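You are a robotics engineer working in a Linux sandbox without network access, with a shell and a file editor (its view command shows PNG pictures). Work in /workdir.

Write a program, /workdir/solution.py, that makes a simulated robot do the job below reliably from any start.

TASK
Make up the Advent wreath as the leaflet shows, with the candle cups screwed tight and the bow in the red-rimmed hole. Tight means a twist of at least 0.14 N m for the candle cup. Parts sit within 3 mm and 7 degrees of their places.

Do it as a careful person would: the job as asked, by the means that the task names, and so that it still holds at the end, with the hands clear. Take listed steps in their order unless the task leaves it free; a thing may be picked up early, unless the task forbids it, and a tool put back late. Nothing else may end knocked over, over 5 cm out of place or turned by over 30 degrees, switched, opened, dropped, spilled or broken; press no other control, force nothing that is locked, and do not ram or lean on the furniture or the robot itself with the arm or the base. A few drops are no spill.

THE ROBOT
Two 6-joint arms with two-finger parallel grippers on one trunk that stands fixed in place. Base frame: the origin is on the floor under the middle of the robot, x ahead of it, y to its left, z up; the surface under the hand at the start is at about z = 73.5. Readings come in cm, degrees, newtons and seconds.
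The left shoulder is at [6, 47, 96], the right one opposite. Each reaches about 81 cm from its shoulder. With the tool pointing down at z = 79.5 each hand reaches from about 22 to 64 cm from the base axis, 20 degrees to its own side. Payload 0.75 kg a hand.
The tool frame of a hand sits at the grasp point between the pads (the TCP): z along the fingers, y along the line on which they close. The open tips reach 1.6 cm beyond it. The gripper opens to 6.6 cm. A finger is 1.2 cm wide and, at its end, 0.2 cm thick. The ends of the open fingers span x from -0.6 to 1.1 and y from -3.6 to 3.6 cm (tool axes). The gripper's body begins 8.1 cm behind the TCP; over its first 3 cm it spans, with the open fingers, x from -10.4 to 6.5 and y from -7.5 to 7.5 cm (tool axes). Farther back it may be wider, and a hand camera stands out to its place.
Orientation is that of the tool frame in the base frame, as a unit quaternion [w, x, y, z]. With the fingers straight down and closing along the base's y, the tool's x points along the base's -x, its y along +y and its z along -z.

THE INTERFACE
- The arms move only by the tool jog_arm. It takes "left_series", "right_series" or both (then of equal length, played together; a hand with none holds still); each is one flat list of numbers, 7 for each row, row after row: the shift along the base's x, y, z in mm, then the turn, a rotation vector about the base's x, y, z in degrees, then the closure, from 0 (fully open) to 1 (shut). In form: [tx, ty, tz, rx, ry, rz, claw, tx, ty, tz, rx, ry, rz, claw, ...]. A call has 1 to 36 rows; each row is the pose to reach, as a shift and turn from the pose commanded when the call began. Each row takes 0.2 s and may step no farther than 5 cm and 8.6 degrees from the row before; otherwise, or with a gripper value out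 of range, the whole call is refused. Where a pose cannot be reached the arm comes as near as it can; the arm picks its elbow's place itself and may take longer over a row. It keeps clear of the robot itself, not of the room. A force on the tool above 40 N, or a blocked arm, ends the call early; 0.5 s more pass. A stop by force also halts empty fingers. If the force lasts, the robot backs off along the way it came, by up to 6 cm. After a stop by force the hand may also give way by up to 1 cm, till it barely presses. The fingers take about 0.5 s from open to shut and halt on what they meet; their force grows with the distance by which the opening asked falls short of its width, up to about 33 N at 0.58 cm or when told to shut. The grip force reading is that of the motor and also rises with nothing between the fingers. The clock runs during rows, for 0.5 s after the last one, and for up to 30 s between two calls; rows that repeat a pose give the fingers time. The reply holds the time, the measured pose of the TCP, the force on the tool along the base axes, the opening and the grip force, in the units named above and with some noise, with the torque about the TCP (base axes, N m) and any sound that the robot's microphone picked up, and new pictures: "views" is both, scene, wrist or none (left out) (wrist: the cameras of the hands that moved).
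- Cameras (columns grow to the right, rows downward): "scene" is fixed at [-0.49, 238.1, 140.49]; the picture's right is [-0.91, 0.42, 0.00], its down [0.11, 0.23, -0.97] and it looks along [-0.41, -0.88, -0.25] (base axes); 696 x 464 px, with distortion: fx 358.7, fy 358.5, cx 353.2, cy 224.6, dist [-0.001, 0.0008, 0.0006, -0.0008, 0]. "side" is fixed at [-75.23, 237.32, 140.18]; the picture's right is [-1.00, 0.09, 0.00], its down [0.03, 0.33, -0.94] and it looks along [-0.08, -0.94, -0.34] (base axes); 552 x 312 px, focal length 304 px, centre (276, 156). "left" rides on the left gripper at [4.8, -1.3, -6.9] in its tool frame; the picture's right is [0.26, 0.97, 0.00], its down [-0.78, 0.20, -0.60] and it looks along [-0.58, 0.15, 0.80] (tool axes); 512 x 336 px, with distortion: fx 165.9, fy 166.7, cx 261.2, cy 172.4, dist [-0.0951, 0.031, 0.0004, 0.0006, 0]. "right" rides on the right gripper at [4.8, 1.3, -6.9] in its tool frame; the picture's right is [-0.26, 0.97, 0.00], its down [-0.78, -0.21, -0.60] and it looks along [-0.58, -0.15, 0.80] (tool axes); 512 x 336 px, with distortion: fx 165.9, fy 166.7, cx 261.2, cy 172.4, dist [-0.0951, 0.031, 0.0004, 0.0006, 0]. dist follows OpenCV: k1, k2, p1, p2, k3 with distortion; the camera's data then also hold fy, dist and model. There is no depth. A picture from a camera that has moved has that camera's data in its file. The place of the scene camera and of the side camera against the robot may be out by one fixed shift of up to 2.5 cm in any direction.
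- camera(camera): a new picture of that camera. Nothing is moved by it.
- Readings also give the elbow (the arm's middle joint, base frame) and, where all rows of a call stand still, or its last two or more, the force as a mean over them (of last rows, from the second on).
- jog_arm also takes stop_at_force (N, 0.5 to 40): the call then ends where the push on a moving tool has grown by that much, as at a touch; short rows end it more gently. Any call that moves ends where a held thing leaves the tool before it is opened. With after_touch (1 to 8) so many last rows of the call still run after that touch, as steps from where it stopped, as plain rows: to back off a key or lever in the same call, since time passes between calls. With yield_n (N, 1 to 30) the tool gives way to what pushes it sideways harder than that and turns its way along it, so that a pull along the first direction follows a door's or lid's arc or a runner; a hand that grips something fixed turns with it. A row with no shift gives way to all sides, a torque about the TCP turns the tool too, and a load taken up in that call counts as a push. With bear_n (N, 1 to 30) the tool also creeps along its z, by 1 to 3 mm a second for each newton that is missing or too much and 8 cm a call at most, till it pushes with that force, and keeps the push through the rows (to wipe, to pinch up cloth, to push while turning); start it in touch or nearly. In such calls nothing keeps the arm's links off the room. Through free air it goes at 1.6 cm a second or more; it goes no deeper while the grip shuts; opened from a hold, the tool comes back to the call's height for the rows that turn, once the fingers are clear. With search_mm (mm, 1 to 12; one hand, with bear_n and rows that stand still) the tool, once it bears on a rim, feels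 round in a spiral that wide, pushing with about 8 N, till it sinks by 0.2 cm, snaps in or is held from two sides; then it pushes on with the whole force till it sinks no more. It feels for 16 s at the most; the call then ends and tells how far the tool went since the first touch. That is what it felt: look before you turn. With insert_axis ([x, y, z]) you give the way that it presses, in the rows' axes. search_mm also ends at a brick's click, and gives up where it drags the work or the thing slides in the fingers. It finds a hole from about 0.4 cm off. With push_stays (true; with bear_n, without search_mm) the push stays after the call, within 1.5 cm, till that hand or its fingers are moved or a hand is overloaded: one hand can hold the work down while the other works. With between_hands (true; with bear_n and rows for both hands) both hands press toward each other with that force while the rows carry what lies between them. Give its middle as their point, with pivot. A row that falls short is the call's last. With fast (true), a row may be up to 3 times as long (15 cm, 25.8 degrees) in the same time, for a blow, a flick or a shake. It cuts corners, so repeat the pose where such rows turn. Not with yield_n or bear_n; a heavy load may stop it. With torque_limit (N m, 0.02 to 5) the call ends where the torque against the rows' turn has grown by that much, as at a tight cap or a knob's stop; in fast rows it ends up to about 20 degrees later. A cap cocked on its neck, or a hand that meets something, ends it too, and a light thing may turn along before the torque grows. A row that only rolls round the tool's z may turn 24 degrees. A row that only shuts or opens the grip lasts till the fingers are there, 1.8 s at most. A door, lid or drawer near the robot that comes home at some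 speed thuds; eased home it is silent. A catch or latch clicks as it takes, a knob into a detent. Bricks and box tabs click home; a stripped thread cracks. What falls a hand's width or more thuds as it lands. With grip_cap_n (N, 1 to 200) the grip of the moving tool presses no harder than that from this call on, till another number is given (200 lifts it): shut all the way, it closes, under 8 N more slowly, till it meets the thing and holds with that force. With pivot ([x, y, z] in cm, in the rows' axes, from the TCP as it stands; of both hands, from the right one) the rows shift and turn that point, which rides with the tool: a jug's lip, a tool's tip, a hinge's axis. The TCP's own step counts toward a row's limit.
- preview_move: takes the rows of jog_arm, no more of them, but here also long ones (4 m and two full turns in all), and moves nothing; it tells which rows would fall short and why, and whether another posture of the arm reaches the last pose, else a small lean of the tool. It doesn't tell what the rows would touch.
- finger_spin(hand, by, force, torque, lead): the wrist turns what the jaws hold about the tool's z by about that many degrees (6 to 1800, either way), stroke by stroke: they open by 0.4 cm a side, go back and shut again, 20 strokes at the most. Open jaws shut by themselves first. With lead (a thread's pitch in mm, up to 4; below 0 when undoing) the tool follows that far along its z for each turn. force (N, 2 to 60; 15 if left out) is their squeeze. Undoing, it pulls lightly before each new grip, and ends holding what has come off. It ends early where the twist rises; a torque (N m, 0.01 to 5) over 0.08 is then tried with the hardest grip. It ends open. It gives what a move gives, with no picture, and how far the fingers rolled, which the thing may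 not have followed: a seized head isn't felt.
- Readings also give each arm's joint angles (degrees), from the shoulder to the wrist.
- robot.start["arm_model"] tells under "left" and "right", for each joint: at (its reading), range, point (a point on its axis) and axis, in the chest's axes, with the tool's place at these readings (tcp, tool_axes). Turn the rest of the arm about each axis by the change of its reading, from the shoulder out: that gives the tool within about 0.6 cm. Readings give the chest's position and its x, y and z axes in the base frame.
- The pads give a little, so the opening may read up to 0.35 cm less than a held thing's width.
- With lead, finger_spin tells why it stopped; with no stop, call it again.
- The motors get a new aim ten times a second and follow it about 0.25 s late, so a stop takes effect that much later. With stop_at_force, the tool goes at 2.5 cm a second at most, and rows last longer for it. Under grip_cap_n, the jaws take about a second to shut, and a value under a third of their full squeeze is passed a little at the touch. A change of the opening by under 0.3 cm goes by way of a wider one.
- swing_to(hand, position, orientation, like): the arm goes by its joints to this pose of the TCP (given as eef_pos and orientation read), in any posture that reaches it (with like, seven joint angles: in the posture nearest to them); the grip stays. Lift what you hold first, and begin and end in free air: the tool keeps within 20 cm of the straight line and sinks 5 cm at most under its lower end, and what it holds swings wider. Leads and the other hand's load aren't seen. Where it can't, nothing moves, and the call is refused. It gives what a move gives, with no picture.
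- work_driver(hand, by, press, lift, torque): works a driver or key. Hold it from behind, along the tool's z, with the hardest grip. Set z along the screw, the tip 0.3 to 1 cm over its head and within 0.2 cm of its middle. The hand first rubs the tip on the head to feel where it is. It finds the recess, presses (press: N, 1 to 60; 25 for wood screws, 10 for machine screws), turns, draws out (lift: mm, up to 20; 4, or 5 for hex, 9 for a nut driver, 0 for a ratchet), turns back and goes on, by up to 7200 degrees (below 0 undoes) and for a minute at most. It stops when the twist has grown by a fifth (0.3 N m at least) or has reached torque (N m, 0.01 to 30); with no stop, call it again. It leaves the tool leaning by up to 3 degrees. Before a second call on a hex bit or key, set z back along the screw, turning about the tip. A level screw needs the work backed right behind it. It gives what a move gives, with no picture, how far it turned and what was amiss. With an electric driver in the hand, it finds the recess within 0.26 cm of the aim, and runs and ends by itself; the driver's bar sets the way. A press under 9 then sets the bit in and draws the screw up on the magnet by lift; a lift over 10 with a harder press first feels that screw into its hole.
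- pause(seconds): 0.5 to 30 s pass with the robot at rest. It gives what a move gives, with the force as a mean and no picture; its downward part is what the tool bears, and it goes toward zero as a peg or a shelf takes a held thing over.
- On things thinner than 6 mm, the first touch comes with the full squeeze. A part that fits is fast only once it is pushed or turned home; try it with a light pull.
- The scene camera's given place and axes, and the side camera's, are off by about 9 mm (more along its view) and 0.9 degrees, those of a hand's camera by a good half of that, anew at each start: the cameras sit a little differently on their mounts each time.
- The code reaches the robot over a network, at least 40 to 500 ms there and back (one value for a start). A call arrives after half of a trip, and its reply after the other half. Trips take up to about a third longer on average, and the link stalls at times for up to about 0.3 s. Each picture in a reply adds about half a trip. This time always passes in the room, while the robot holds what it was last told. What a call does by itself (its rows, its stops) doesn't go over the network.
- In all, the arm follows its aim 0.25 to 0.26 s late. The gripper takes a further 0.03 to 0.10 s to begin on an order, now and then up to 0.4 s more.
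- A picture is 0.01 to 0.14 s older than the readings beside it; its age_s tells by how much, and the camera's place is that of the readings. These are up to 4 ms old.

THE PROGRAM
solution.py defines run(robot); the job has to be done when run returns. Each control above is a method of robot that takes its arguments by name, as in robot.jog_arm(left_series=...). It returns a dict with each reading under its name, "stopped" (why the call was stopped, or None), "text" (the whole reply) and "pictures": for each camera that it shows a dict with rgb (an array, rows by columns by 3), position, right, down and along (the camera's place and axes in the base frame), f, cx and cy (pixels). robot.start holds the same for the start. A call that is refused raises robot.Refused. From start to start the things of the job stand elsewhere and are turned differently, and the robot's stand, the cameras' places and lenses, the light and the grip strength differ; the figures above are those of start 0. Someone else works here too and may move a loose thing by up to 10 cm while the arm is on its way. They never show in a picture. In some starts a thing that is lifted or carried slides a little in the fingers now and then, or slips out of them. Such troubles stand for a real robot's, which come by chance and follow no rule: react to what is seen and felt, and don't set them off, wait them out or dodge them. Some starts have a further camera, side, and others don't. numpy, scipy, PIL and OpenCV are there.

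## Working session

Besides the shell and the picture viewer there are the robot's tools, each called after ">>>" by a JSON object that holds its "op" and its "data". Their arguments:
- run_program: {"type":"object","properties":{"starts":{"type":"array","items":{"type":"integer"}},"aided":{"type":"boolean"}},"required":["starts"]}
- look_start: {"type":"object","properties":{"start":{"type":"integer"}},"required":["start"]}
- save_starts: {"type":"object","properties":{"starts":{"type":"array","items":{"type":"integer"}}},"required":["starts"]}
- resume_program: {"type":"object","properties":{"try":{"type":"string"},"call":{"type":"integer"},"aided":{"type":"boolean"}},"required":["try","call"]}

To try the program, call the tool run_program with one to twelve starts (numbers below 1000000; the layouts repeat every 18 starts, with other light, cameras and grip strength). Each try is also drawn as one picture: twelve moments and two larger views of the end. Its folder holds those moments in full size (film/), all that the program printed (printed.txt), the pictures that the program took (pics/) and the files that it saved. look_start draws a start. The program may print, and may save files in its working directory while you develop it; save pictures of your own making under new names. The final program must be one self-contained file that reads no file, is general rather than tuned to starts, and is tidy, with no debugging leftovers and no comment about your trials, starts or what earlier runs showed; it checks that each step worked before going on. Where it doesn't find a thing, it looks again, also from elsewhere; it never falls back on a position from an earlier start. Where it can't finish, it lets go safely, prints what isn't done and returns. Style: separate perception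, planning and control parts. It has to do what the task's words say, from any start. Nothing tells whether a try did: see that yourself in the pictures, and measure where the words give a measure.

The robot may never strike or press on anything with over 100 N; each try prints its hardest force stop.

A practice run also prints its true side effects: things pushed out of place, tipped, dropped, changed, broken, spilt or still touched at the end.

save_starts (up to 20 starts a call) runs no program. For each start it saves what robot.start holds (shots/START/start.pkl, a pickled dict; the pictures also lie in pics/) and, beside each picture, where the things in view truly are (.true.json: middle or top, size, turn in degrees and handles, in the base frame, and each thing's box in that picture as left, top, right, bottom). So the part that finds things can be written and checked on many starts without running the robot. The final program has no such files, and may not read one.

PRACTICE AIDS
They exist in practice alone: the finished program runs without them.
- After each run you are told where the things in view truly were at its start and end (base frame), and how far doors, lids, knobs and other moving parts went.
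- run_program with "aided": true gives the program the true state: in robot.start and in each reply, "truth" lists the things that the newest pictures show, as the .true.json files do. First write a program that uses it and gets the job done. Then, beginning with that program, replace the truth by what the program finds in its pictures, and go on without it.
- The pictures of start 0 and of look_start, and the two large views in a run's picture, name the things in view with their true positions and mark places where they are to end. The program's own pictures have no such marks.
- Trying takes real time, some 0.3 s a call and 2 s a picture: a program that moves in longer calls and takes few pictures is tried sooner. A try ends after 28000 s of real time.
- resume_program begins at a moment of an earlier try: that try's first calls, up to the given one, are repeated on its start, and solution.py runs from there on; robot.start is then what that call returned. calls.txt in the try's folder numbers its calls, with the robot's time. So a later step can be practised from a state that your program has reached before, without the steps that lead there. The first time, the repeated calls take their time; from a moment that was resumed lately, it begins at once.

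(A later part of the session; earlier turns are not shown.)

>>> {"op": "run_program", "data": {"starts": [29,31,32,33,34,35,38,43,45,46,36,39], "aided": true}}

```text
start 29: the program ran to its end; ended at 2362 s after 851 calls; force stops 0; side effects: none; picture: runs/026_start29/film.png
truly, at the start (base frame, cm): pink candle middle [53.6, 26.2, 81.2], turned -90.0 degrees; purple candle middle [53.6, 37.4, 81.2], turned -90.0 degrees; purple candle middle [53.6, 31.8, 81.2], turned -90.0 degrees; purple candle middle [53.6, 20.6, 81.2], turned -90.0 degrees; pine cone pick middle [47.5, -49.2, 75.0], turned 102.0 degrees; pine cone pick middle [57.1, -33.6, 76.2], turned 112.0 degrees; pine cone pick middle [39.6, -34.8, 75.9], turned -108.0 degrees; pine cone pick middle [29.1, -27.3, 75.9], turned 171.0 degrees; red bauble pick middle [37.6, -59.2, 74.7], turned -161.0 degrees; red bauble pick middle [49.5, -17.2, 75.6], turned 120.0 degrees; gold bauble pick middle [30.9, -53.3, 74.7], turned 56.0 degrees; gold bauble pick middle [63.6, -27.8, 75.6], turned 30.0 degrees; bow pick middle [50.6, -35.9, 76.3], turned -50.0 degrees; candle cup middle [31.1, 24.7, 76.0], turned 164.0 degrees; candle cup middle [27.7, 32.8, 76.0], turned -92.0 degrees; candle cup middle [41.0, 19.1, 76.0], turned 128.0 degrees
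truly, at the end (base frame, cm): pink candle middle [32.1, -8.4, 85.1], turned -15.0 degrees; purple candle middle [49.1, -8.6, 85.1], turned -46.0 degrees; purple candle middle [49.3, 8.4, 85.1], turned 61.0 degrees; purple candle middle [32.3, 8.6, 85.1], turned -167.0 degrees; pine cone pick middle [45.1, -11.1, 78.4], turned -86.0 degrees; pine cone pick middle [36.3, 11.1, 78.4], turned -144.0 degrees; pine cone pick middle [36.1, -11.1, 78.4], turned 86.0 degrees; pine cone pick middle [45.3, 11.1, 78.4], turned -10.0 degrees; red bauble pick middle [40.8, 12.0, 78.1], turned 169.0 degrees; red bauble pick middle [40.6, -12.0, 78.1], turned 95.0 degrees; gold bauble pick middle [52.5, 2.4, 78.1], turned -76.0 degrees; gold bauble pick middle [52.4, -2.6, 78.1], turned 166.0 degrees; bow pick middle [28.7, 0.1, 77.8], turned -50.0 degrees; candle cup middle [32.1, -8.4, 79.1], turned 29.0 degrees; candle cup middle [32.3, 8.6, 79.1], turned -129.0 degrees; candle cup middle [49.3, 8.4, 79.1], turned -104.0 degrees
The wreath is made up.

start 31: the program ran to its end; ended at 2511 s after 895 calls; force stops 0; side effects: none; picture: runs/026_start31/film.png
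truly, at the start (base frame, cm): pink candle middle [53.6, 26.2, 81.2], turned -90.0 degrees; purple candle middle [53.6, 37.4, 81.2], turned -90.0 degrees; purple candle middle [53.6, 31.8, 81.2], turned -90.0 degrees; purple candle middle [53.6, 20.6, 81.2], turned -90.0 degrees; pine cone pick middle [49.8, -39.6, 75.9], turned -57.0 degrees; pine cone pick middle [36.6, -40.3, 75.9], turned -67.0 degrees; pine cone pick middle [40.1, -49.4, 75.0], turned 132.0 degrees; pine cone pick middle [34.2, -20.1, 75.9], turned 24.0 degrees; red bauble pick middle [57.8, -24.2, 75.6], turned 179.0 degrees; red bauble pick middle [39.1, -39.0, 75.6], turned 138.0 degrees; gold bauble pick middle [27.1, -16.1, 75.6], turned 122.0 degrees; gold bauble pick middle [73.6, -40.2, 75.6], turned -31.0 degrees; bow pick middle [62.7, -25.4, 76.2], turned -119.0 degrees; candle cup middle [62.8, 40.1, 76.0], turned -62.0 degrees; candle cup middle [29.0, 29.6, 76.0], turned -166.0 degrees; candle cup middle [46.2, 28.6, 76.0], turned 120.0 degrees
truly, at the end (base frame, cm): pink candle middle [31.6, -8.1, 85.1], turned -5.0 degrees; purple candle middle [48.6, -8.8, 85.1], turned -29.0 degrees; purple candle middle [49.3, 8.2, 85.1], turned -90.0 degrees; purple candle middle [32.3, 8.8, 85.1], turned -166.0 degrees; pine cone pick middle [45.4, 11.0, 78.4], turned 161.0 degrees; pine cone pick middle [36.4, 11.3, 78.4], turned -105.0 degrees; pine cone pick middle [44.4, -11.3, 78.4], turned 99.0 degrees; pine cone pick middle [35.5, -10.9, 78.4], turned 104.0 degrees; red bauble pick middle [40.9, 12.0, 78.1], turned 31.0 degrees; red bauble pick middle [39.9, -11.9, 78.1], turned 122.0 degrees; gold bauble pick middle [52.1, -2.9, 78.1], turned 45.0 degrees; gold bauble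 pick middle [52.2, 2.1, 78.1], turned -104.0 degrees; bow pick middle [28.4, 0.6, 77.8], turned 54.0 degrees; candle cup middle [48.6, -8.8, 79.1], turned -138.0 degrees; candle cup middle [31.6, -8.1, 79.1], turned 43.0 degrees; candle cup middle [32.3, 8.9, 79.1], turned -165.0 degrees
The wreath is made up.

start 32: the program ran to its end; ended at 3008 s after 927 calls; force stops 0; side effects: none; picture: runs/026_start32/film.png
truly, at the start (base frame, cm): pink candle middle [53.6, 26.2, 81.2], turned -90.0 degrees; purple candle middle [53.6, 37.4, 81.2], turned -90.0 degrees; purple candle middle [53.6, 31.8, 81.2], turned -90.0 degrees; purple candle middle [53.6, 20.6, 81.2], turned -90.0 degrees; pine cone pick middle [57.0, -54.0, 75.3], turned -96.0 degrees; pine cone pick middle [39.7, -16.2, 76.2], turned -22.0 degrees; pine cone pick middle [57.3, -48.5, 75.3], turned 60.0 degrees; pine cone pick middle [61.2, -26.4, 75.9], turned -83.0 degrees; red bauble pick middle [50.3, -16.3, 75.6], turned -25.0 degrees; red bauble pick middle [51.7, -37.4, 77.3], turned -1.0 degrees; gold bauble pick middle [56.5, -25.3, 75.6], turned 18.0 degrees; gold bauble pick middle [50.2, -50.2, 74.7], turned -69.0 degrees; bow pick middle [27.6, -25.0, 77.0], turned 179.0 degrees; candle cup middle [30.5, 38.1, 76.0], turned 66.0 degrees; candle cup middle [30.2, 18.5, 76.0], turned -88.0 degrees; candle cup middle [26.8, 25.2, 76.0], turned 52.0 degrees
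truly, at the end (base frame, cm): pink candle middle [32.0, -7.9, 85.1], turned -11.0 degrees; purple candle middle [49.0, -8.0, 85.1], turned -44.0 degrees; purple candle middle [49.1, 9.0, 85.1], turned 61.0 degrees; purple candle middle [32.1, 9.2, 85.1], turned -166.0 degrees; pine cone pick middle [45.0, -10.6, 78.4], turned -91.0 degrees; pine cone pick middle [36.1, 11.7, 78.4], turned 128.0 degrees; pine cone pick middle [36.0, -10.5, 78.4], turned 124.0 degrees; pine cone pick middle [45.2, 11.7, 78.4], turned 36.0 degrees; red bauble pick middle [40.7, 12.6, 78.1], turned -104.0 degrees; red bauble pick middle [40.5, -11.4, 78.1], turned -49.0 degrees; gold bauble pick middle [52.3, 3.0, 78.1], turned -155.0 degrees; gold bauble pick middle [52.3, -2.0, 78.1], turned 144.0 degrees; bow pick middle [28.6, 0.7, 77.8], turned -167.0 degrees; candle cup middle [32.0, -7.8, 79.1], turned -97.0 degrees; candle cup middle [49.1, 9.0, 79.1], turned 31.0 degrees; candle cup middle [49.0, -8.0, 79.1], turned 172.0 degrees
The wreath is made up.

start 33: the program ran to its end; ended at 2453 s after 832 calls; force stops 0; side effects: none; picture: runs/026_start33/film.png
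truly, at the start (base frame, cm): pink candle middle [53.6, 26.2, 81.2], turned -90.0 degrees; purple candle middle [53.6, 37.4, 81.2], turned -90.0 degrees; purple candle middle [53.6, 31.8, 81.2], turned -90.0 degrees; purple candle middle [53.6, 20.6, 81.2], turned -90.0 degrees; pine cone pick middle [53.6, -19.9, 78.0], turned -90.0 degrees; pine cone pick middle [38.6, -31.9, 75.9], turned 128.0 degrees; pine cone pick middle [46.8, -54.5, 75.3], turned 98.0 degrees; red bauble pick middle [48.3, -40.6, 75.6], turned -122.0 degrees; red bauble pick middle [73.7, -34.1, 75.6], turned 0.0 degrees; gold bauble pick middle [27.4, -11.7, 75.6], turned -156.0 degrees; gold bauble pick middle [40.5, -55.8, 74.7], turned -96.0 degrees; bow pick middle [33.9, -36.2, 77.0], turned -176.0 degrees; candle cup middle [29.8, 33.4, 76.0], turned -167.0 degrees; candle cup middle [35.2, 43.0, 76.0], turned 147.0 degrees; candle cup middle [31.1, 22.8, 76.0], turned 105.0 degrees; candle cup middle [41.0, 36.3, 76.0], turned 104.0 degrees
truly, at the end (base frame, cm): pink candle middle [32.0, -8.0, 85.1], turned -14.0 degrees; purple candle middle [49.0, -8.1, 85.1], turned -44.0 degrees; purple candle middle [49.1, 8.9, 85.1], turned 62.0 degrees; purple candle middle [32.1, 9.0, 85.1], turned -166.0 degrees; pine cone pick middle [45.0, -10.7, 78.4], turned 136.0 degrees; pine cone pick middle [45.1, 11.5, 78.4], turned 15.0 degrees; pine cone pick middle [36.1, 11.6, 78.4], turned 166.0 degrees; pine cone pick middle [36.0, -10.7, 78.4], turned -76.0 degrees; red bauble pick middle [40.5, -11.6, 78.1], turned -102.0 degrees; red bauble pick middle [40.6, 12.5, 78.1], turned 78.0 degrees; gold bauble pick middle [52.3, -2.1, 78.1], turned -74.0 degrees; gold bauble pick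 middle [52.3, 2.8, 78.1], turned -110.0 degrees; bow pick middle [28.5, 0.5, 77.8], turned 57.0 degrees; candle cup middle [49.0, -8.1, 79.1], turned -121.0 degrees; candle cup middle [32.1, 9.0, 79.1], turned 149.0 degrees; candle cup middle [32.0, -8.0, 79.1], turned -39.0 degrees
The wreath is made up.

start 34: the program ran to its end; ended at 2792 s after 1047 calls; force stops 0; side effects: none; picture: runs/026_start34/film.png
truly, at the start (base frame, cm): pink candle middle [53.6, 16.2, 81.2], turned -90.0 degrees; purple candle middle [53.6, 27.4, 81.2], turned -90.0 degrees; purple candle middle [53.6, 21.8, 81.2], turned -90.0 degrees; purple candle middle [53.6, 10.6, 81.2], turned -90.0 degrees; pine cone pick middle [60.1, -49.4, 75.9], turned 146.0 degrees; pine cone pick middle [48.2, -34.5, 75.9], turned -34.0 degrees; pine cone pick middle [31.0, -40.3, 75.9], turned -147.0 degrees; pine cone pick middle [57.9, -35.2, 75.9], turned -12.0 degrees; red bauble pick middle [50.2, -29.0, 75.6], turned 108.0 degrees; red bauble pick middle [74.0, -46.5, 75.6], turned -1.0 degrees; gold bauble pick middle [37.2, -32.5, 75.6], turned -83.0 degrees; gold bauble pick middle [34.2, -47.9, 75.6], turned 123.0 degrees; bow pick middle [31.5, -45.7, 76.3], turned 100.0 degrees; candle cup middle [63.5, 28.1, 76.0], turned -99.0 degrees; candle cup middle [27.8, 23.7, 76.0], turned 153.0 degrees; candle cup middle [35.1, 32.8, 76.0], turned 129.0 degrees
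truly, at the end (base frame, cm): pink candle middle [31.8, -18.7, 85.1], turned -31.0 degrees; purple candle middle [48.7, -19.3, 85.1], turned -32.0 degrees; purple candle middle [49.3, -2.3, 85.1], turned -43.0 degrees; purple candle middle [32.3, -1.8, 85.1], turned -137.0 degrees; pine cone pick middle [44.6, -21.8, 78.4], turned -68.0 degrees; pine cone pick middle [45.4, 0.5, 78.4], turned 120.0 degrees; pine cone pick middle [35.7, -21.5, 78.4], turned 84.0 degrees; pine cone pick middle [36.3, 0.8, 78.4], turned -125.0 degrees; red bauble pick middle [40.9, 1.5, 78.1], turned 82.0 degrees; gold bauble pick middle [52.3, -8.4, 78.1], turned 68.0 degrees; gold bauble pick middle [52.1, -13.3, 78.1], turned 71.0 degrees; bow pick middle [28.5, -10.1, 77.8], turned 45.0 degrees; candle cup middle [32.3, -1.8, 79.1], turned -145.0 degrees; candle cup middle [49.2, -2.3, 79.1], turned 32.0 degrees; candle cup middle [31.7, -18.7, 79.1], turned -108.0 degrees; candle cup middle [48.7, -19.3, 79.1], turned -1.0 degrees
The wreath is made up.

start 35: the program ran to its end; ended at 2607 s after 897 calls; force stops 0; side effects: none; picture: runs/026_start35/film.png
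truly, at the start (base frame, cm): pink candle middle [53.6, 26.2, 81.2], turned -90.0 degrees; purple candle middle [53.6, 37.4, 81.2], turned -90.0 degrees; purple candle middle [53.6, 31.8, 81.2], turned -90.0 degrees; purple candle middle [53.6, 20.6, 81.2], turned -90.0 degrees; pine cone pick middle [39.9, -38.8, 75.9], turned -14.0 degrees; pine cone pick middle [52.5, -43.1, 75.6], turned 65.0 degrees; pine cone pick middle [32.5, -39.2, 75.9], turned 81.0 degrees; pine cone pick middle [38.3, -20.8, 75.9], turned -145.0 degrees; red bauble pick middle [38.3, -36.7, 76.8], turned -166.0 degrees; gold bauble pick middle [56.7, -37.6, 76.5], turned 74.0 degrees; gold bauble pick middle [39.6, -24.7, 75.6], turned -107.0 degrees; bow pick middle [46.3, -43.3, 77.0], turned 177.0 degrees; candle cup middle [41.7, 19.4, 76.0], turned -105.0 degrees; candle cup middle [28.3, 25.1, 76.0], turned 38.0 degrees; candle cup middle [33.1, 39.8, 76.0], turned -113.0 degrees; candle cup middle [39.3, 31.9, 76.0], turned 103.0 degrees
truly, at the end (base frame, cm): pink candle middle [31.9, -7.7, 85.1], turned 0.0 degrees; purple candle middle [48.8, -8.4, 85.1], turned -43.0 degrees; purple candle middle [49.5, 8.6, 85.1], turned 60.0 degrees; purple candle middle [32.5, 9.2, 85.1], turned -165.0 degrees; pine cone pick middle [36.6, 11.7, 78.4], turned -137.0 degrees; pine cone pick middle [44.8, -10.8, 78.4], turned -45.0 degrees; pine cone pick middle [45.6, 11.4, 78.4], turned 175.0 degrees; pine cone pick middle [35.8, -10.5, 78.4], turned 54.0 degrees; red bauble pick middle [40.2, -11.6, 78.1], turned -47.0 degrees; red bauble pick middle [41.2, 12.4, 78.1], turned 116.0 degrees; gold bauble pick middle [52.5, 2.4, 78.1], turned 166.0 degrees; gold bauble pick middle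 [52.3, -2.5, 78.1], turned 21.0 degrees; bow pick middle [28.7, 0.9, 77.8], turned -136.0 degrees; candle cup middle [48.8, -8.4, 79.1], turned 148.0 degrees; candle cup middle [31.9, -7.7, 79.1], turned 127.0 degrees; candle cup middle [32.6, 9.2, 79.1], turned -100.0 degrees
The wreath is made up.

start 38: the program ran to its end; ended at 2858 s after 1053 calls; force stops 0; side effects: none; picture: runs/026_start38/film.png
truly, at the start (base frame, cm): pink candle middle [53.6, 26.2, 81.2], turned -90.0 degrees; purple candle middle [53.6, 37.4, 81.2], turned -90.0 degrees; purple candle middle [53.6, 31.8, 81.2], turned -90.0 degrees; purple candle middle [53.6, 20.6, 81.2], turned -90.0 degrees; pine cone pick middle [56.7, -30.1, 76.2], turned -26.0 degrees; pine cone pick middle [42.4, -50.9, 75.3], turned 43.0 degrees; pine cone pick middle [28.2, -28.9, 75.9], turned -5.0 degrees; pine cone pick middle [38.3, -53.3, 75.0], turned 158.0 degrees; red bauble pick middle [49.3, -24.9, 75.6], turned 129.0 degrees; red bauble pick middle [53.8, -55.3, 74.7], turned -153.0 degrees; gold bauble pick middle [47.0, -23.4, 77.0], turned 172.0 degrees; gold bauble pick middle [34.5, -55.8, 74.7], turned -53.0 degrees; bow pick middle [37.1, -23.5, 76.2], turned -103.0 degrees; candle cup middle [32.5, 30.4, 76.0], turned 159.0 degrees; candle cup middle [29.1, 38.6, 76.0], turned -49.0 degrees; candle cup middle [58.3, 36.8, 76.0], turned 103.0 degrees
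truly, at the end (base frame, cm): pink candle middle [32.7, -8.6, 85.1], turned -15.0 degrees; purple candle middle [49.6, -8.2, 85.1], turned -44.0 degrees; purple candle middle [49.3, 8.8, 85.1], turned 62.0 degrees; purple candle middle [32.3, 8.5, 85.1], turned -166.0 degrees; pine cone pick middle [36.2, 11.2, 78.4], turned -165.0 degrees; pine cone pick middle [45.2, 11.3, 78.4], turned -46.0 degrees; pine cone pick middle [45.7, -10.9, 78.4], turned -83.0 degrees; pine cone pick middle [36.7, -11.1, 78.4], turned -120.0 degrees; red bauble pick middle [40.7, 12.1, 78.1], turned 81.0 degrees; red bauble pick middle [41.2, -11.9, 78.1], turned -98.0 degrees; gold bauble pick middle [52.7, 2.9, 78.1], turned 83.0 degrees; gold bauble pick middle [52.7, -2.1, 78.1], turned -101.0 degrees; bow pick middle [29.0, -0.1, 77.8], turned 44.0 degrees; candle cup middle [49.3, 8.8, 79.1], turned 25.0 degrees; candle cup middle [32.7, -8.5, 79.1], turned 24.0 degrees; candle cup middle [32.3, 8.4, 79.1], turned -15.0 degrees
The wreath is made up.

start 43: the program ran to its end; ended at 2718 s after 972 calls; force stops 0; side effects: none; picture: runs/026_start43/film.png
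truly, at the start (base frame, cm): pink candle middle [53.6, 26.2, 81.2], turned -90.0 degrees; purple candle middle [53.6, 37.4, 81.2], turned -90.0 degrees; purple candle middle [53.6, 31.8, 81.2], turned -90.0 degrees; purple candle middle [53.6, 20.6, 81.2], turned -90.0 degrees; pine cone pick middle [50.6, -23.0, 75.9], turned 172.0 degrees; pine cone pick middle [34.7, -35.2, 75.9], turned 172.0 degrees; pine cone pick middle [37.7, -30.8, 75.9], turned 46.0 degrees; pine cone pick middle [65.8, -35.9, 75.9], turned -94.0 degrees; red bauble pick middle [56.5, -18.4, 75.6], turned 26.0 degrees; gold bauble pick middle [23.4, -31.8, 75.6], turned -130.0 degrees; gold bauble pick middle [42.7, -44.9, 75.3], turned -1.0 degrees; bow pick middle [39.5, -22.1, 77.0], turned 9.0 degrees; candle cup middle [52.9, 46.4, 75.3], turned -59.0 degrees; candle cup middle [29.4, 39.8, 76.0], turned 45.0 degrees; candle cup middle [61.3, 33.4, 76.0], turned 121.0 degrees; candle cup middle [25.5, 28.9, 76.0], turned -74.0 degrees
truly, at the end (base frame, cm): pink candle middle [31.4, -7.1, 85.1], turned -26.0 degrees; purple candle middle [48.3, -8.3, 85.1], turned -44.0 degrees; purple candle middle [49.5, 8.6, 85.1], turned 62.0 degrees; purple candle middle [32.6, 9.8, 85.1], turned -158.0 degrees; pine cone pick middle [36.8, 12.2, 78.4], turned 165.0 degrees; pine cone pick middle [44.2, -10.6, 78.4], turned 105.0 degrees; pine cone pick middle [35.2, -10.0, 78.4], turned 101.0 degrees; pine cone pick middle [45.7, 11.6, 78.4], turned -58.0 degrees; red bauble pick middle [39.6, -11.2, 78.1], turned 154.0 degrees; red bauble pick middle [41.3, 12.8, 78.1], turned -19.0 degrees; gold bauble pick middle [52.0, -2.5, 78.1], turned -119.0 degrees; gold bauble pick middle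 [52.3, 2.5, 78.1], turned -15.0 degrees; bow pick middle [28.5, 1.6, 77.8], turned -15.0 degrees; candle cup middle [31.4, -7.1, 79.1], turned 102.0 degrees; candle cup middle [48.3, -8.3, 79.1], turned 105.0 degrees; candle cup middle [32.6, 9.9, 79.1], turned 143.0 degrees
The wreath is made up.

start 45: the program ran to its end; ended at 2635 s after 888 calls; force stops 0; side effects: none; picture: runs/026_start45/film.png
truly, at the start (base frame, cm): pink candle middle [53.6, 26.2, 81.2], turned -90.0 degrees; purple candle middle [53.6, 37.4, 81.2], turned -90.0 degrees; purple candle middle [53.6, 31.8, 81.2], turned -90.0 degrees; purple candle middle [53.6, 20.6, 81.2], turned -90.0 degrees; pine cone pick middle [48.1, -50.2, 75.0], turned 58.0 degrees; pine cone pick middle [46.7, -16.5, 75.9], turned -22.0 degrees; pine cone pick middle [50.3, -46.8, 75.0], turned -133.0 degrees; pine cone pick middle [44.8, -50.5, 75.0], turned 48.0 degrees; red bauble pick middle [20.9, -29.1, 75.3], turned -141.0 degrees; red bauble pick middle [40.6, -40.8, 75.6], turned -101.0 degrees; gold bauble pick middle [38.6, -35.2, 75.6], turned -64.0 degrees; gold bauble pick middle [69.8, -29.4, 75.6], turned -32.0 degrees; bow pick middle [37.5, -28.5, 76.3], turned -165.0 degrees; candle cup middle [59.0, 32.8, 76.0], turned -166.0 degrees; candle cup middle [26.5, 29.6, 76.0], turned 67.0 degrees; candle cup middle [62.6, 39.7, 76.0], turned 44.0 degrees
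truly, at the end (base frame, cm): pink candle middle [31.7, -8.2, 85.1], turned -15.0 degrees; purple candle middle [48.7, -8.7, 85.1], turned 1.0 degrees; purple candle middle [49.2, 8.2, 85.1], turned 63.0 degrees; purple candle middle [32.2, 8.7, 85.1], turned -146.0 degrees; pine cone pick middle [45.3, 11.0, 78.4], turned 77.0 degrees; pine cone pick middle [35.7, -11.0, 78.4], turned 32.0 degrees; pine cone pick middle [44.6, -11.3, 78.4], turned -111.0 degrees; pine cone pick middle [36.3, 11.2, 78.4], turned -105.0 degrees; red bauble pick middle [40.8, 12.0, 78.1], turned -118.0 degrees; red bauble pick middle [40.1, -12.0, 78.1], turned 74.0 degrees; gold bauble pick middle [52.3, 2.1, 78.1], turned -134.0 degrees; gold bauble pick middle [52.1, -2.8, 78.1], turned 170.0 degrees; bow pick middle [28.5, 0.3, 77.8], turned -73.0 degrees; candle cup middle [32.2, 8.7, 79.1], turned 14.0 degrees; candle cup middle [31.7, -8.2, 79.1], turned 165.0 degrees; candle cup middle [48.7, -8.7, 79.1], turned -109.0 degrees
The wreath is made up.

start 46: the program ran to its end; ended at 3642 s after 1330 calls; force stops 0; side effects: none; picture: runs/026_start46/film.png
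truly, at the start (base frame, cm): pink candle middle [53.6, 26.2, 81.2], turned -90.0 degrees; purple candle middle [53.6, 37.4, 81.2], turned -90.0 degrees; purple candle middle [53.6, 31.8, 81.2], turned -90.0 degrees; purple candle middle [53.6, 20.6, 81.2], turned -90.0 degrees; pine cone pick middle [58.0, -36.8, 75.9], turned -114.0 degrees; pine cone pick middle [63.8, -29.7, 75.9], turned 162.0 degrees; pine cone pick middle [28.6, -25.9, 75.9], turned -137.0 degrees; pine cone pick middle [40.8, -33.4, 76.3], turned 33.0 degrees; red bauble pick middle [41.5, -36.3, 76.6], turned -167.0 degrees; red bauble pick middle [65.4, -54.8, 74.7], turned -72.0 degrees; gold bauble pick middle [38.8, -31.8, 76.4], turned 2.0 degrees; gold bauble pick middle [45.8, -35.9, 77.6], turned 30.0 degrees; bow pick middle [32.9, -20.9, 77.0], turned -22.0 degrees; candle cup middle [41.3, 24.2, 76.0], turned -65.0 degrees; candle cup middle [39.5, 45.6, 75.3], turned 156.0 degrees; candle cup middle [47.0, 48.2, 75.1], turned -8.0 degrees
truly, at the end (base frame, cm): pink candle middle [33.5, -6.3, 85.1], turned -15.0 degrees; purple candle middle [50.5, -6.7, 85.1], turned -44.0 degrees; purple candle middle [50.8, 10.3, 85.1], turned 61.0 degrees; purple candle middle [33.8, 10.6, 85.1], turned 90.0 degrees; pine cone pick middle [37.4, -9.1, 78.4], turned 141.0 degrees; pine cone pick middle [46.4, -9.2, 78.4], turned -171.0 degrees; pine cone pick middle [46.8, 13.0, 78.4], turned -142.0 degrees; pine cone pick middle [37.8, 13.2, 78.4], turned -57.0 degrees; red bauble pick middle [42.3, 14.0, 78.1], turned 123.0 degrees; red bauble pick middle [41.9, -10.0, 78.1], turned -100.0 degrees; gold bauble pick middle [53.8, -0.7, 78.1], turned -60.0 degrees; gold bauble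 pick middle [53.9, 4.3, 78.1], turned 68.0 degrees; bow pick middle [30.1, 2.2, 77.8], turned -172.0 degrees; candle cup middle [50.7, 10.3, 79.1], turned 159.0 degrees; candle cup middle [33.8, 10.6, 79.1], turned -142.0 degrees; candle cup middle [33.5, -6.3, 79.1], turned 41.0 degrees
The wreath is made up.

start 36: the program ran to its end; ended at 2848 s after 1013 calls; force stops 0; side effects: none; picture: runs/026_start36/film.png
truly, at the start (base frame, cm): pink candle middle [53.6, 21.2, 81.2], turned -90.0 degrees; purple candle middle [53.6, 32.4, 81.2], turned -90.0 degrees; purple candle middle [53.6, 26.8, 81.2], turned -90.0 degrees; purple candle middle [53.6, 15.6, 81.2], turned -90.0 degrees; pine cone pick middle [29.9, -22.6, 75.9], turned -63.0 degrees; pine cone pick middle [59.0, -34.2, 75.9], turned 48.0 degrees; pine cone pick middle [36.3, -57.5, 75.0], turned 36.0 degrees; pine cone pick middle [37.9, -21.2, 75.9], turned 105.0 degrees; red bauble pick middle [63.8, -41.1, 75.6], turned 0.0 degrees; red bauble pick middle [47.2, -38.3, 75.6], turned -129.0 degrees; gold bauble pick middle [69.9, -34.8, 75.6], turned 13.0 degrees; gold bauble pick middle [37.1, -54.9, 75.3], turned 67.0 degrees; bow pick middle [29.2, -33.8, 77.0], turned 162.0 degrees; candle cup middle [40.5, 35.7, 76.0], turned -146.0 degrees; candle cup middle [37.5, 23.2, 76.0], turned -84.0 degrees; candle cup middle [38.0, 14.2, 76.0], turned 171.0 degrees
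truly, at the end (base frame, cm): pink candle middle [32.1, -13.3, 85.1], turned -166.0 degrees; purple candle middle [49.1, -13.3, 85.1], turned -132.0 degrees; purple candle middle [49.1, 3.6, 85.1], turned 14.0 degrees; purple candle middle [32.2, 3.7, 85.1], turned -150.0 degrees; pine cone pick middle [36.1, -15.9, 78.4], turned 86.0 degrees; pine cone pick middle [45.1, -16.0, 78.4], turned -90.0 degrees; pine cone pick middle [45.2, 6.3, 78.4], turned 76.0 degrees; pine cone pick middle [36.2, 6.3, 78.4], turned -101.0 degrees; red bauble pick middle [40.6, -16.8, 78.1], turned -101.0 degrees; red bauble pick middle [40.7, 7.2, 78.1], turned 64.0 degrees; gold bauble pick middle [52.4, -7.3, 78.1], turned 159.0 degrees; gold bauble pick middle [52.4, -2.4, 78.1], turned -145.0 degrees; bow pick middle [28.6, -4.8, 77.8], turned -18.0 degrees; candle cup middle [49.1, 3.6, 79.1], turned -55.0 degrees; candle cup middle [32.1, -13.3, 79.1], turned 7.0 degrees; candle cup middle [49.1, -13.3, 79.1], turned -48.0 degrees
The wreath is made up.

start 39: the program ran to its end; ended at 3226 s after 1038 calls; force stops 0; side effects: none; picture: runs/026_start39/film.png
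truly, at the start (base frame, cm): pink candle middle [53.6, 26.2, 81.2], turned -90.0 degrees; purple candle middle [53.6, 37.4, 81.2], turned -90.0 degrees; purple candle middle [53.6, 31.8, 81.2], turned -90.0 degrees; purple candle middle [53.6, 20.6, 81.2], turned -90.0 degrees; pine cone pick middle [39.0, -19.5, 75.9], turned -108.0 degrees; pine cone pick middle [59.5, -55.8, 75.0], turned 72.0 degrees; pine cone pick middle [46.5, -52.7, 75.0], turned -175.0 degrees; red bauble pick middle [49.6, -29.9, 76.0], turned -111.0 degrees; red bauble pick middle [59.7, -30.4, 75.6], turned 102.0 degrees; gold bauble pick middle [50.1, -24.3, 75.6], turned 93.0 degrees; gold bauble pick middle [40.9, -34.4, 76.4], turned -128.0 degrees; bow pick middle [35.4, -31.7, 76.2], turned -62.0 degrees; candle cup middle [28.2, 22.4, 76.0], turned 119.0 degrees; candle cup middle [40.4, 45.7, 75.3], turned -152.0 degrees; candle cup middle [47.3, 25.1, 76.0], turned -149.0 degrees; candle cup middle [54.7, 45.6, 75.3], turned -157.0 degrees
truly, at the end (base frame, cm): pink candle middle [32.4, -8.3, 85.1], turned -1.0 degrees; purple candle middle [49.3, -8.7, 85.1], turned -32.0 degrees; purple candle middle [49.6, 8.3, 85.1], turned -73.0 degrees; purple candle middle [32.7, 8.6, 85.1], turned -166.0 degrees; pine cone pick middle [36.7, 11.2, 78.4], turned -155.0 degrees; pine cone pick middle [45.3, -11.2, 78.4], turned 70.0 degrees; pine cone pick middle [36.3, -11.0, 78.4], turned -30.0 degrees; pine cone pick middle [45.7, 11.0, 78.4], turned -87.0 degrees; red bauble pick middle [41.2, 12.0, 78.1], turned -139.0 degrees; red bauble pick middle [40.7, -12.0, 78.1], turned -51.0 degrees; gold bauble pick middle [52.7, -2.7, 78.1], turned 145.0 degrees; gold bauble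 pick middle [52.8, 2.3, 78.1], turned 141.0 degrees; bow pick middle [29.0, 0.2, 77.8], turned -30.0 degrees; candle cup middle [49.3, -8.7, 79.1], turned -122.0 degrees; candle cup middle [32.3, -8.3, 79.1], turned 66.0 degrees; candle cup middle [32.7, 8.6, 79.1], turned -76.0 degrees
The wreath is made up.
```

```bash
cd /workdir/runs; for d in 026_*; do echo "== $d $(tail -1 $d/dev.log)"; grep -E "TROUBLE|CRASH|!!" $d/dev.log | grep -v "torque" | cut -c1-190; done
```

```text
== 026_start29 [851] END calls 851 pics 193 wall 2669 cpu 155 
[163]       !! stopped in row 10 (left hand): the held thing left the tool; the commanded pose is now the measured one 
[163]   TROUBLE stopped in row 10 (left hand): the held thing left the tool; the commanded pose is now the measured one 
[274]       !! the left tool went since the first touch: [-0.15, 0.34, -0.5] / stopped in row 2 (left hand): it sank and bears again, or is held from two sides; the commanded pose is now the
[624]       !! right hand out of reach, approached as far as the arm can: row 1 (row 1: the arm would meet the robot's body; short by 0.3 cm and 0.0 degrees) 
[625]       !! right hand out of reach, approached as far as the arm can: row 5 (row 5: the arm would meet the robot's body; short by 0.6 cm and 0.0 degrees) 
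[626]   TROUBLE the fingers missed the gold 
[813]   TROUBLE no way to move the left arm 
== 026_start31 [895] END calls 895 pics 189 wall 2803 cpu 147 
[235]   TROUBLE the fingers missed the cup 
[399]       !! the left tool went since the first touch: [-0.04, 0.02, -0.45] / head pan, tilt: [-7.6, 48.4] / stopped in row 2 (left hand): it sank and bears again, or is held from two side
== 026_start32 [927] END calls 927 pics 206 wall 3181 cpu 167 
[241]   TROUBLE the cup has moved 
[263]       !! the left tool went since the first touch: [-0.11, 0.12, -0.15] / head pan, tilt: [-5.0, 46.7] / stopped in row 2 (left hand): it sank and bears again, or is held from two side
[332]   TROUBLE the cup is no longer there 
[889]   TROUBLE no way to move the left arm 
== 026_start33 [832] END calls 832 pics 183 wall 2729 cpu 144 
[84]       !! the right tool went since the first touch: [0.12, -0.08, -0.56] / stopped in row 2 (right hand): it sank and bears again, or is held from two sides; the commanded pose is now t
[174]       !! the left tool went since the first touch: [0.04, 0.07, -0.44] / stopped in row 2 (left hand): it sank and bears again, or is held from two sides; the commanded pose is now the
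[346]       !! the left tool went since the first touch: [-0.2, 0.2, -0.52] / stopped in row 2 (left hand): it sank and bears again, or is held from two sides; the commanded pose is now the 
== 026_start34 [1047] END calls 1047 pics 231 wall 3064 cpu 173 
[58]       !! stopped in row 10 (left hand): the held thing left the tool; the commanded pose is now the measured one 
[58]   TROUBLE stopped in row 10 (left hand): the held thing left the tool; the commanded pose is now the measured one 
[102]       !! right hand out of reach, approached as far as the arm can: row 2 (row 2: the arm would meet the robot's body; short by 0.0 cm and 0.0 degrees) / the right tool went since the 
[189]   TROUBLE the cup is no longer there 
[569]   TROUBLE the bow can't be put in as it is held 
[942]       !! right hand out of reach, approached as far as the arm can: row 16 (row 16: the arm would meet the other arm; short by 0.1 cm and 4.0 degrees) 
[943]       !! right hand out of reach, approached as far as the arm can: row 8 (row 8: the arm would meet the other arm; short by 0.3 cm and 1.0 degrees) 
[944]       !! right hand out of reach, approached as far as the arm can: row 10 (row 10: the arm would meet the other arm; short by 0.3 cm and 1.0 degrees) 
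[945]       !! right hand out of reach, approached as far as the arm can: row 10 (row 10: the arm would meet the other arm; short by 0.3 cm and 1.0 degrees) 
== 026_start35 [897] END calls 897 pics 201 wall 3032 cpu 169 
[256]   TROUBLE the fingers can't get round the cup 
[355]   TROUBLE the fingers can't get round the cup 
[727]   TROUBLE the red has moved 
== 026_start36 [1013] END calls 1013 pics 225 wall 3025 cpu 182 
[90]       !! the right tool went since the first touch: [-0.07, -0.26, -0.5] / stopped in row 2 (right hand): it sank and bears again, or is held from two sides; the commanded pose is now t
[181]   TROUBLE the fingers missed the cup 
[388]       !! the left tool went since the first touch: [-0.2, -0.03, -0.51] / stopped in row 2 (left hand): it sank and bears again, or is held from two sides; the commanded pose is now th
[916]   TROUBLE the pink slipped out 
== 026_start38 [1053] END calls 1053 pics 257 wall 3088 cpu 214 
[91]   TROUBLE the fingers can't get round the cup 
[155]   TROUBLE the fingers can't get round the cup 
[270]   TROUBLE the fingers missed the cup 
[298]   TROUBLE the fingers missed the cup 
[394]       !! the left tool went since the first touch: [-0.17, 0.05, -0.47] / stopped in row 2 (left hand): it sank and bears again, or is held from two sides; the commanded pose is now th
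[650]   TROUBLE the cone can't be put in as it is held 
[705]       !! stopped in row 5 (right hand): the held thing left the tool; the commanded pose is now the measured one 
[705]   TROUBLE stopped in row 5 (right hand): the held thing left the tool; the commanded pose is now the measured one 
== 026_start39 [1038] END calls 1038 pics 240 wall 3286 cpu 172 
[84]       !! the right tool went since the first touch: [-0.03, 0.01, -0.42] / stopped in row 2 (right hand): it sank and bears again, or is held from two sides; the commanded pose is now t
[254]       !! stopped in row 9 (left hand): the held thing left the tool; the commanded pose is now the measured one 
[254]   TROUBLE stopped in row 9 (left hand): the held thing left the tool; the commanded pose is now the measured one 
[290]   TROUBLE the fingers missed the cup 
[656]   TROUBLE the gold can't be put in as it is held 
[715]   TROUBLE the gold can't be put in as it is held 
== 026_start43 [972] END calls 972 pics 199 wall 2977 cpu 167 
[85]       !! the right tool went since the first touch: [0.01, 0.0, -0.28] / stopped in row 2 (right hand): it sank and bears again, or is held from two sides; the commanded pose is now the
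[262]       !! the left tool went since the first touch: [0.04, -0.01, -0.51] / stopped in row 2 (left hand): it sank and bears again, or is held from two sides; the commanded pose is now th
[364]       !! stopped in row 27 (left hand): the held thing left the tool; the commanded pose is now the measured one 
[375]   TROUBLE the cup won't get tight 
[535]       !! stopped in row 9 (right hand): the held thing left the tool; the commanded pose is now the measured one 
[535]   TROUBLE stopped in row 9 (right hand): the held thing left the tool; the commanded pose is now the measured one 
== 026_start45 [888] END calls 888 pics 200 wall 2885 cpu 162 
[91]   TROUBLE the fingers missed the cup 
[176]       !! stopped in row 9 (left hand): the held thing left the tool; the commanded pose is now the measured one 
[176]   TROUBLE stopped in row 9 (left hand): the held thing left the tool; the commanded pose is now the measured one 
[199]       !! the left tool went since the first touch: [-0.53, 0.17, -0.49] / stopped in row 2 (left hand): it sank and bears again, or is held from two sides; the commanded pose is now th
[290]       !! the left tool went since the first touch: [-0.3, 0.14, -0.57] / stopped in row 2 (left hand): it sank and bears again, or is held from two sides; the commanded pose is now the
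== 026_start46 [1330] END calls 1330 pics 230 wall 3743 cpu 177 
[343]   TROUBLE the cup won't get tight 
[365]   TROUBLE the fingers missed the cup 
[378]       !! stopped in row 21 (left hand): the held thing left the tool; the commanded pose is now the measured one 
[388]   TROUBLE the fingers missed the cup 
[402]       !! stopped in row 28 (left hand): the held thing left the tool; the commanded pose is now the measured one 
[407]   TROUBLE the fingers can't get round the cup 
[493]       !! stopped in row 11 (left hand): the held thing left the tool; the commanded pose is now the measured one 
[503]   TROUBLE the fingers missed the cup 
[578]       !! the left tool went since the first touch: [0.11, -0.19, -0.28] / stopped in row 2 (left hand): it sank and bears again, or is held from two sides; the commanded pose is now th
[706]   TROUBLE the cup won't get tight 
[970]   TROUBLE no way to put the cone down 
[1032]   TROUBLE the gold has moved 
```

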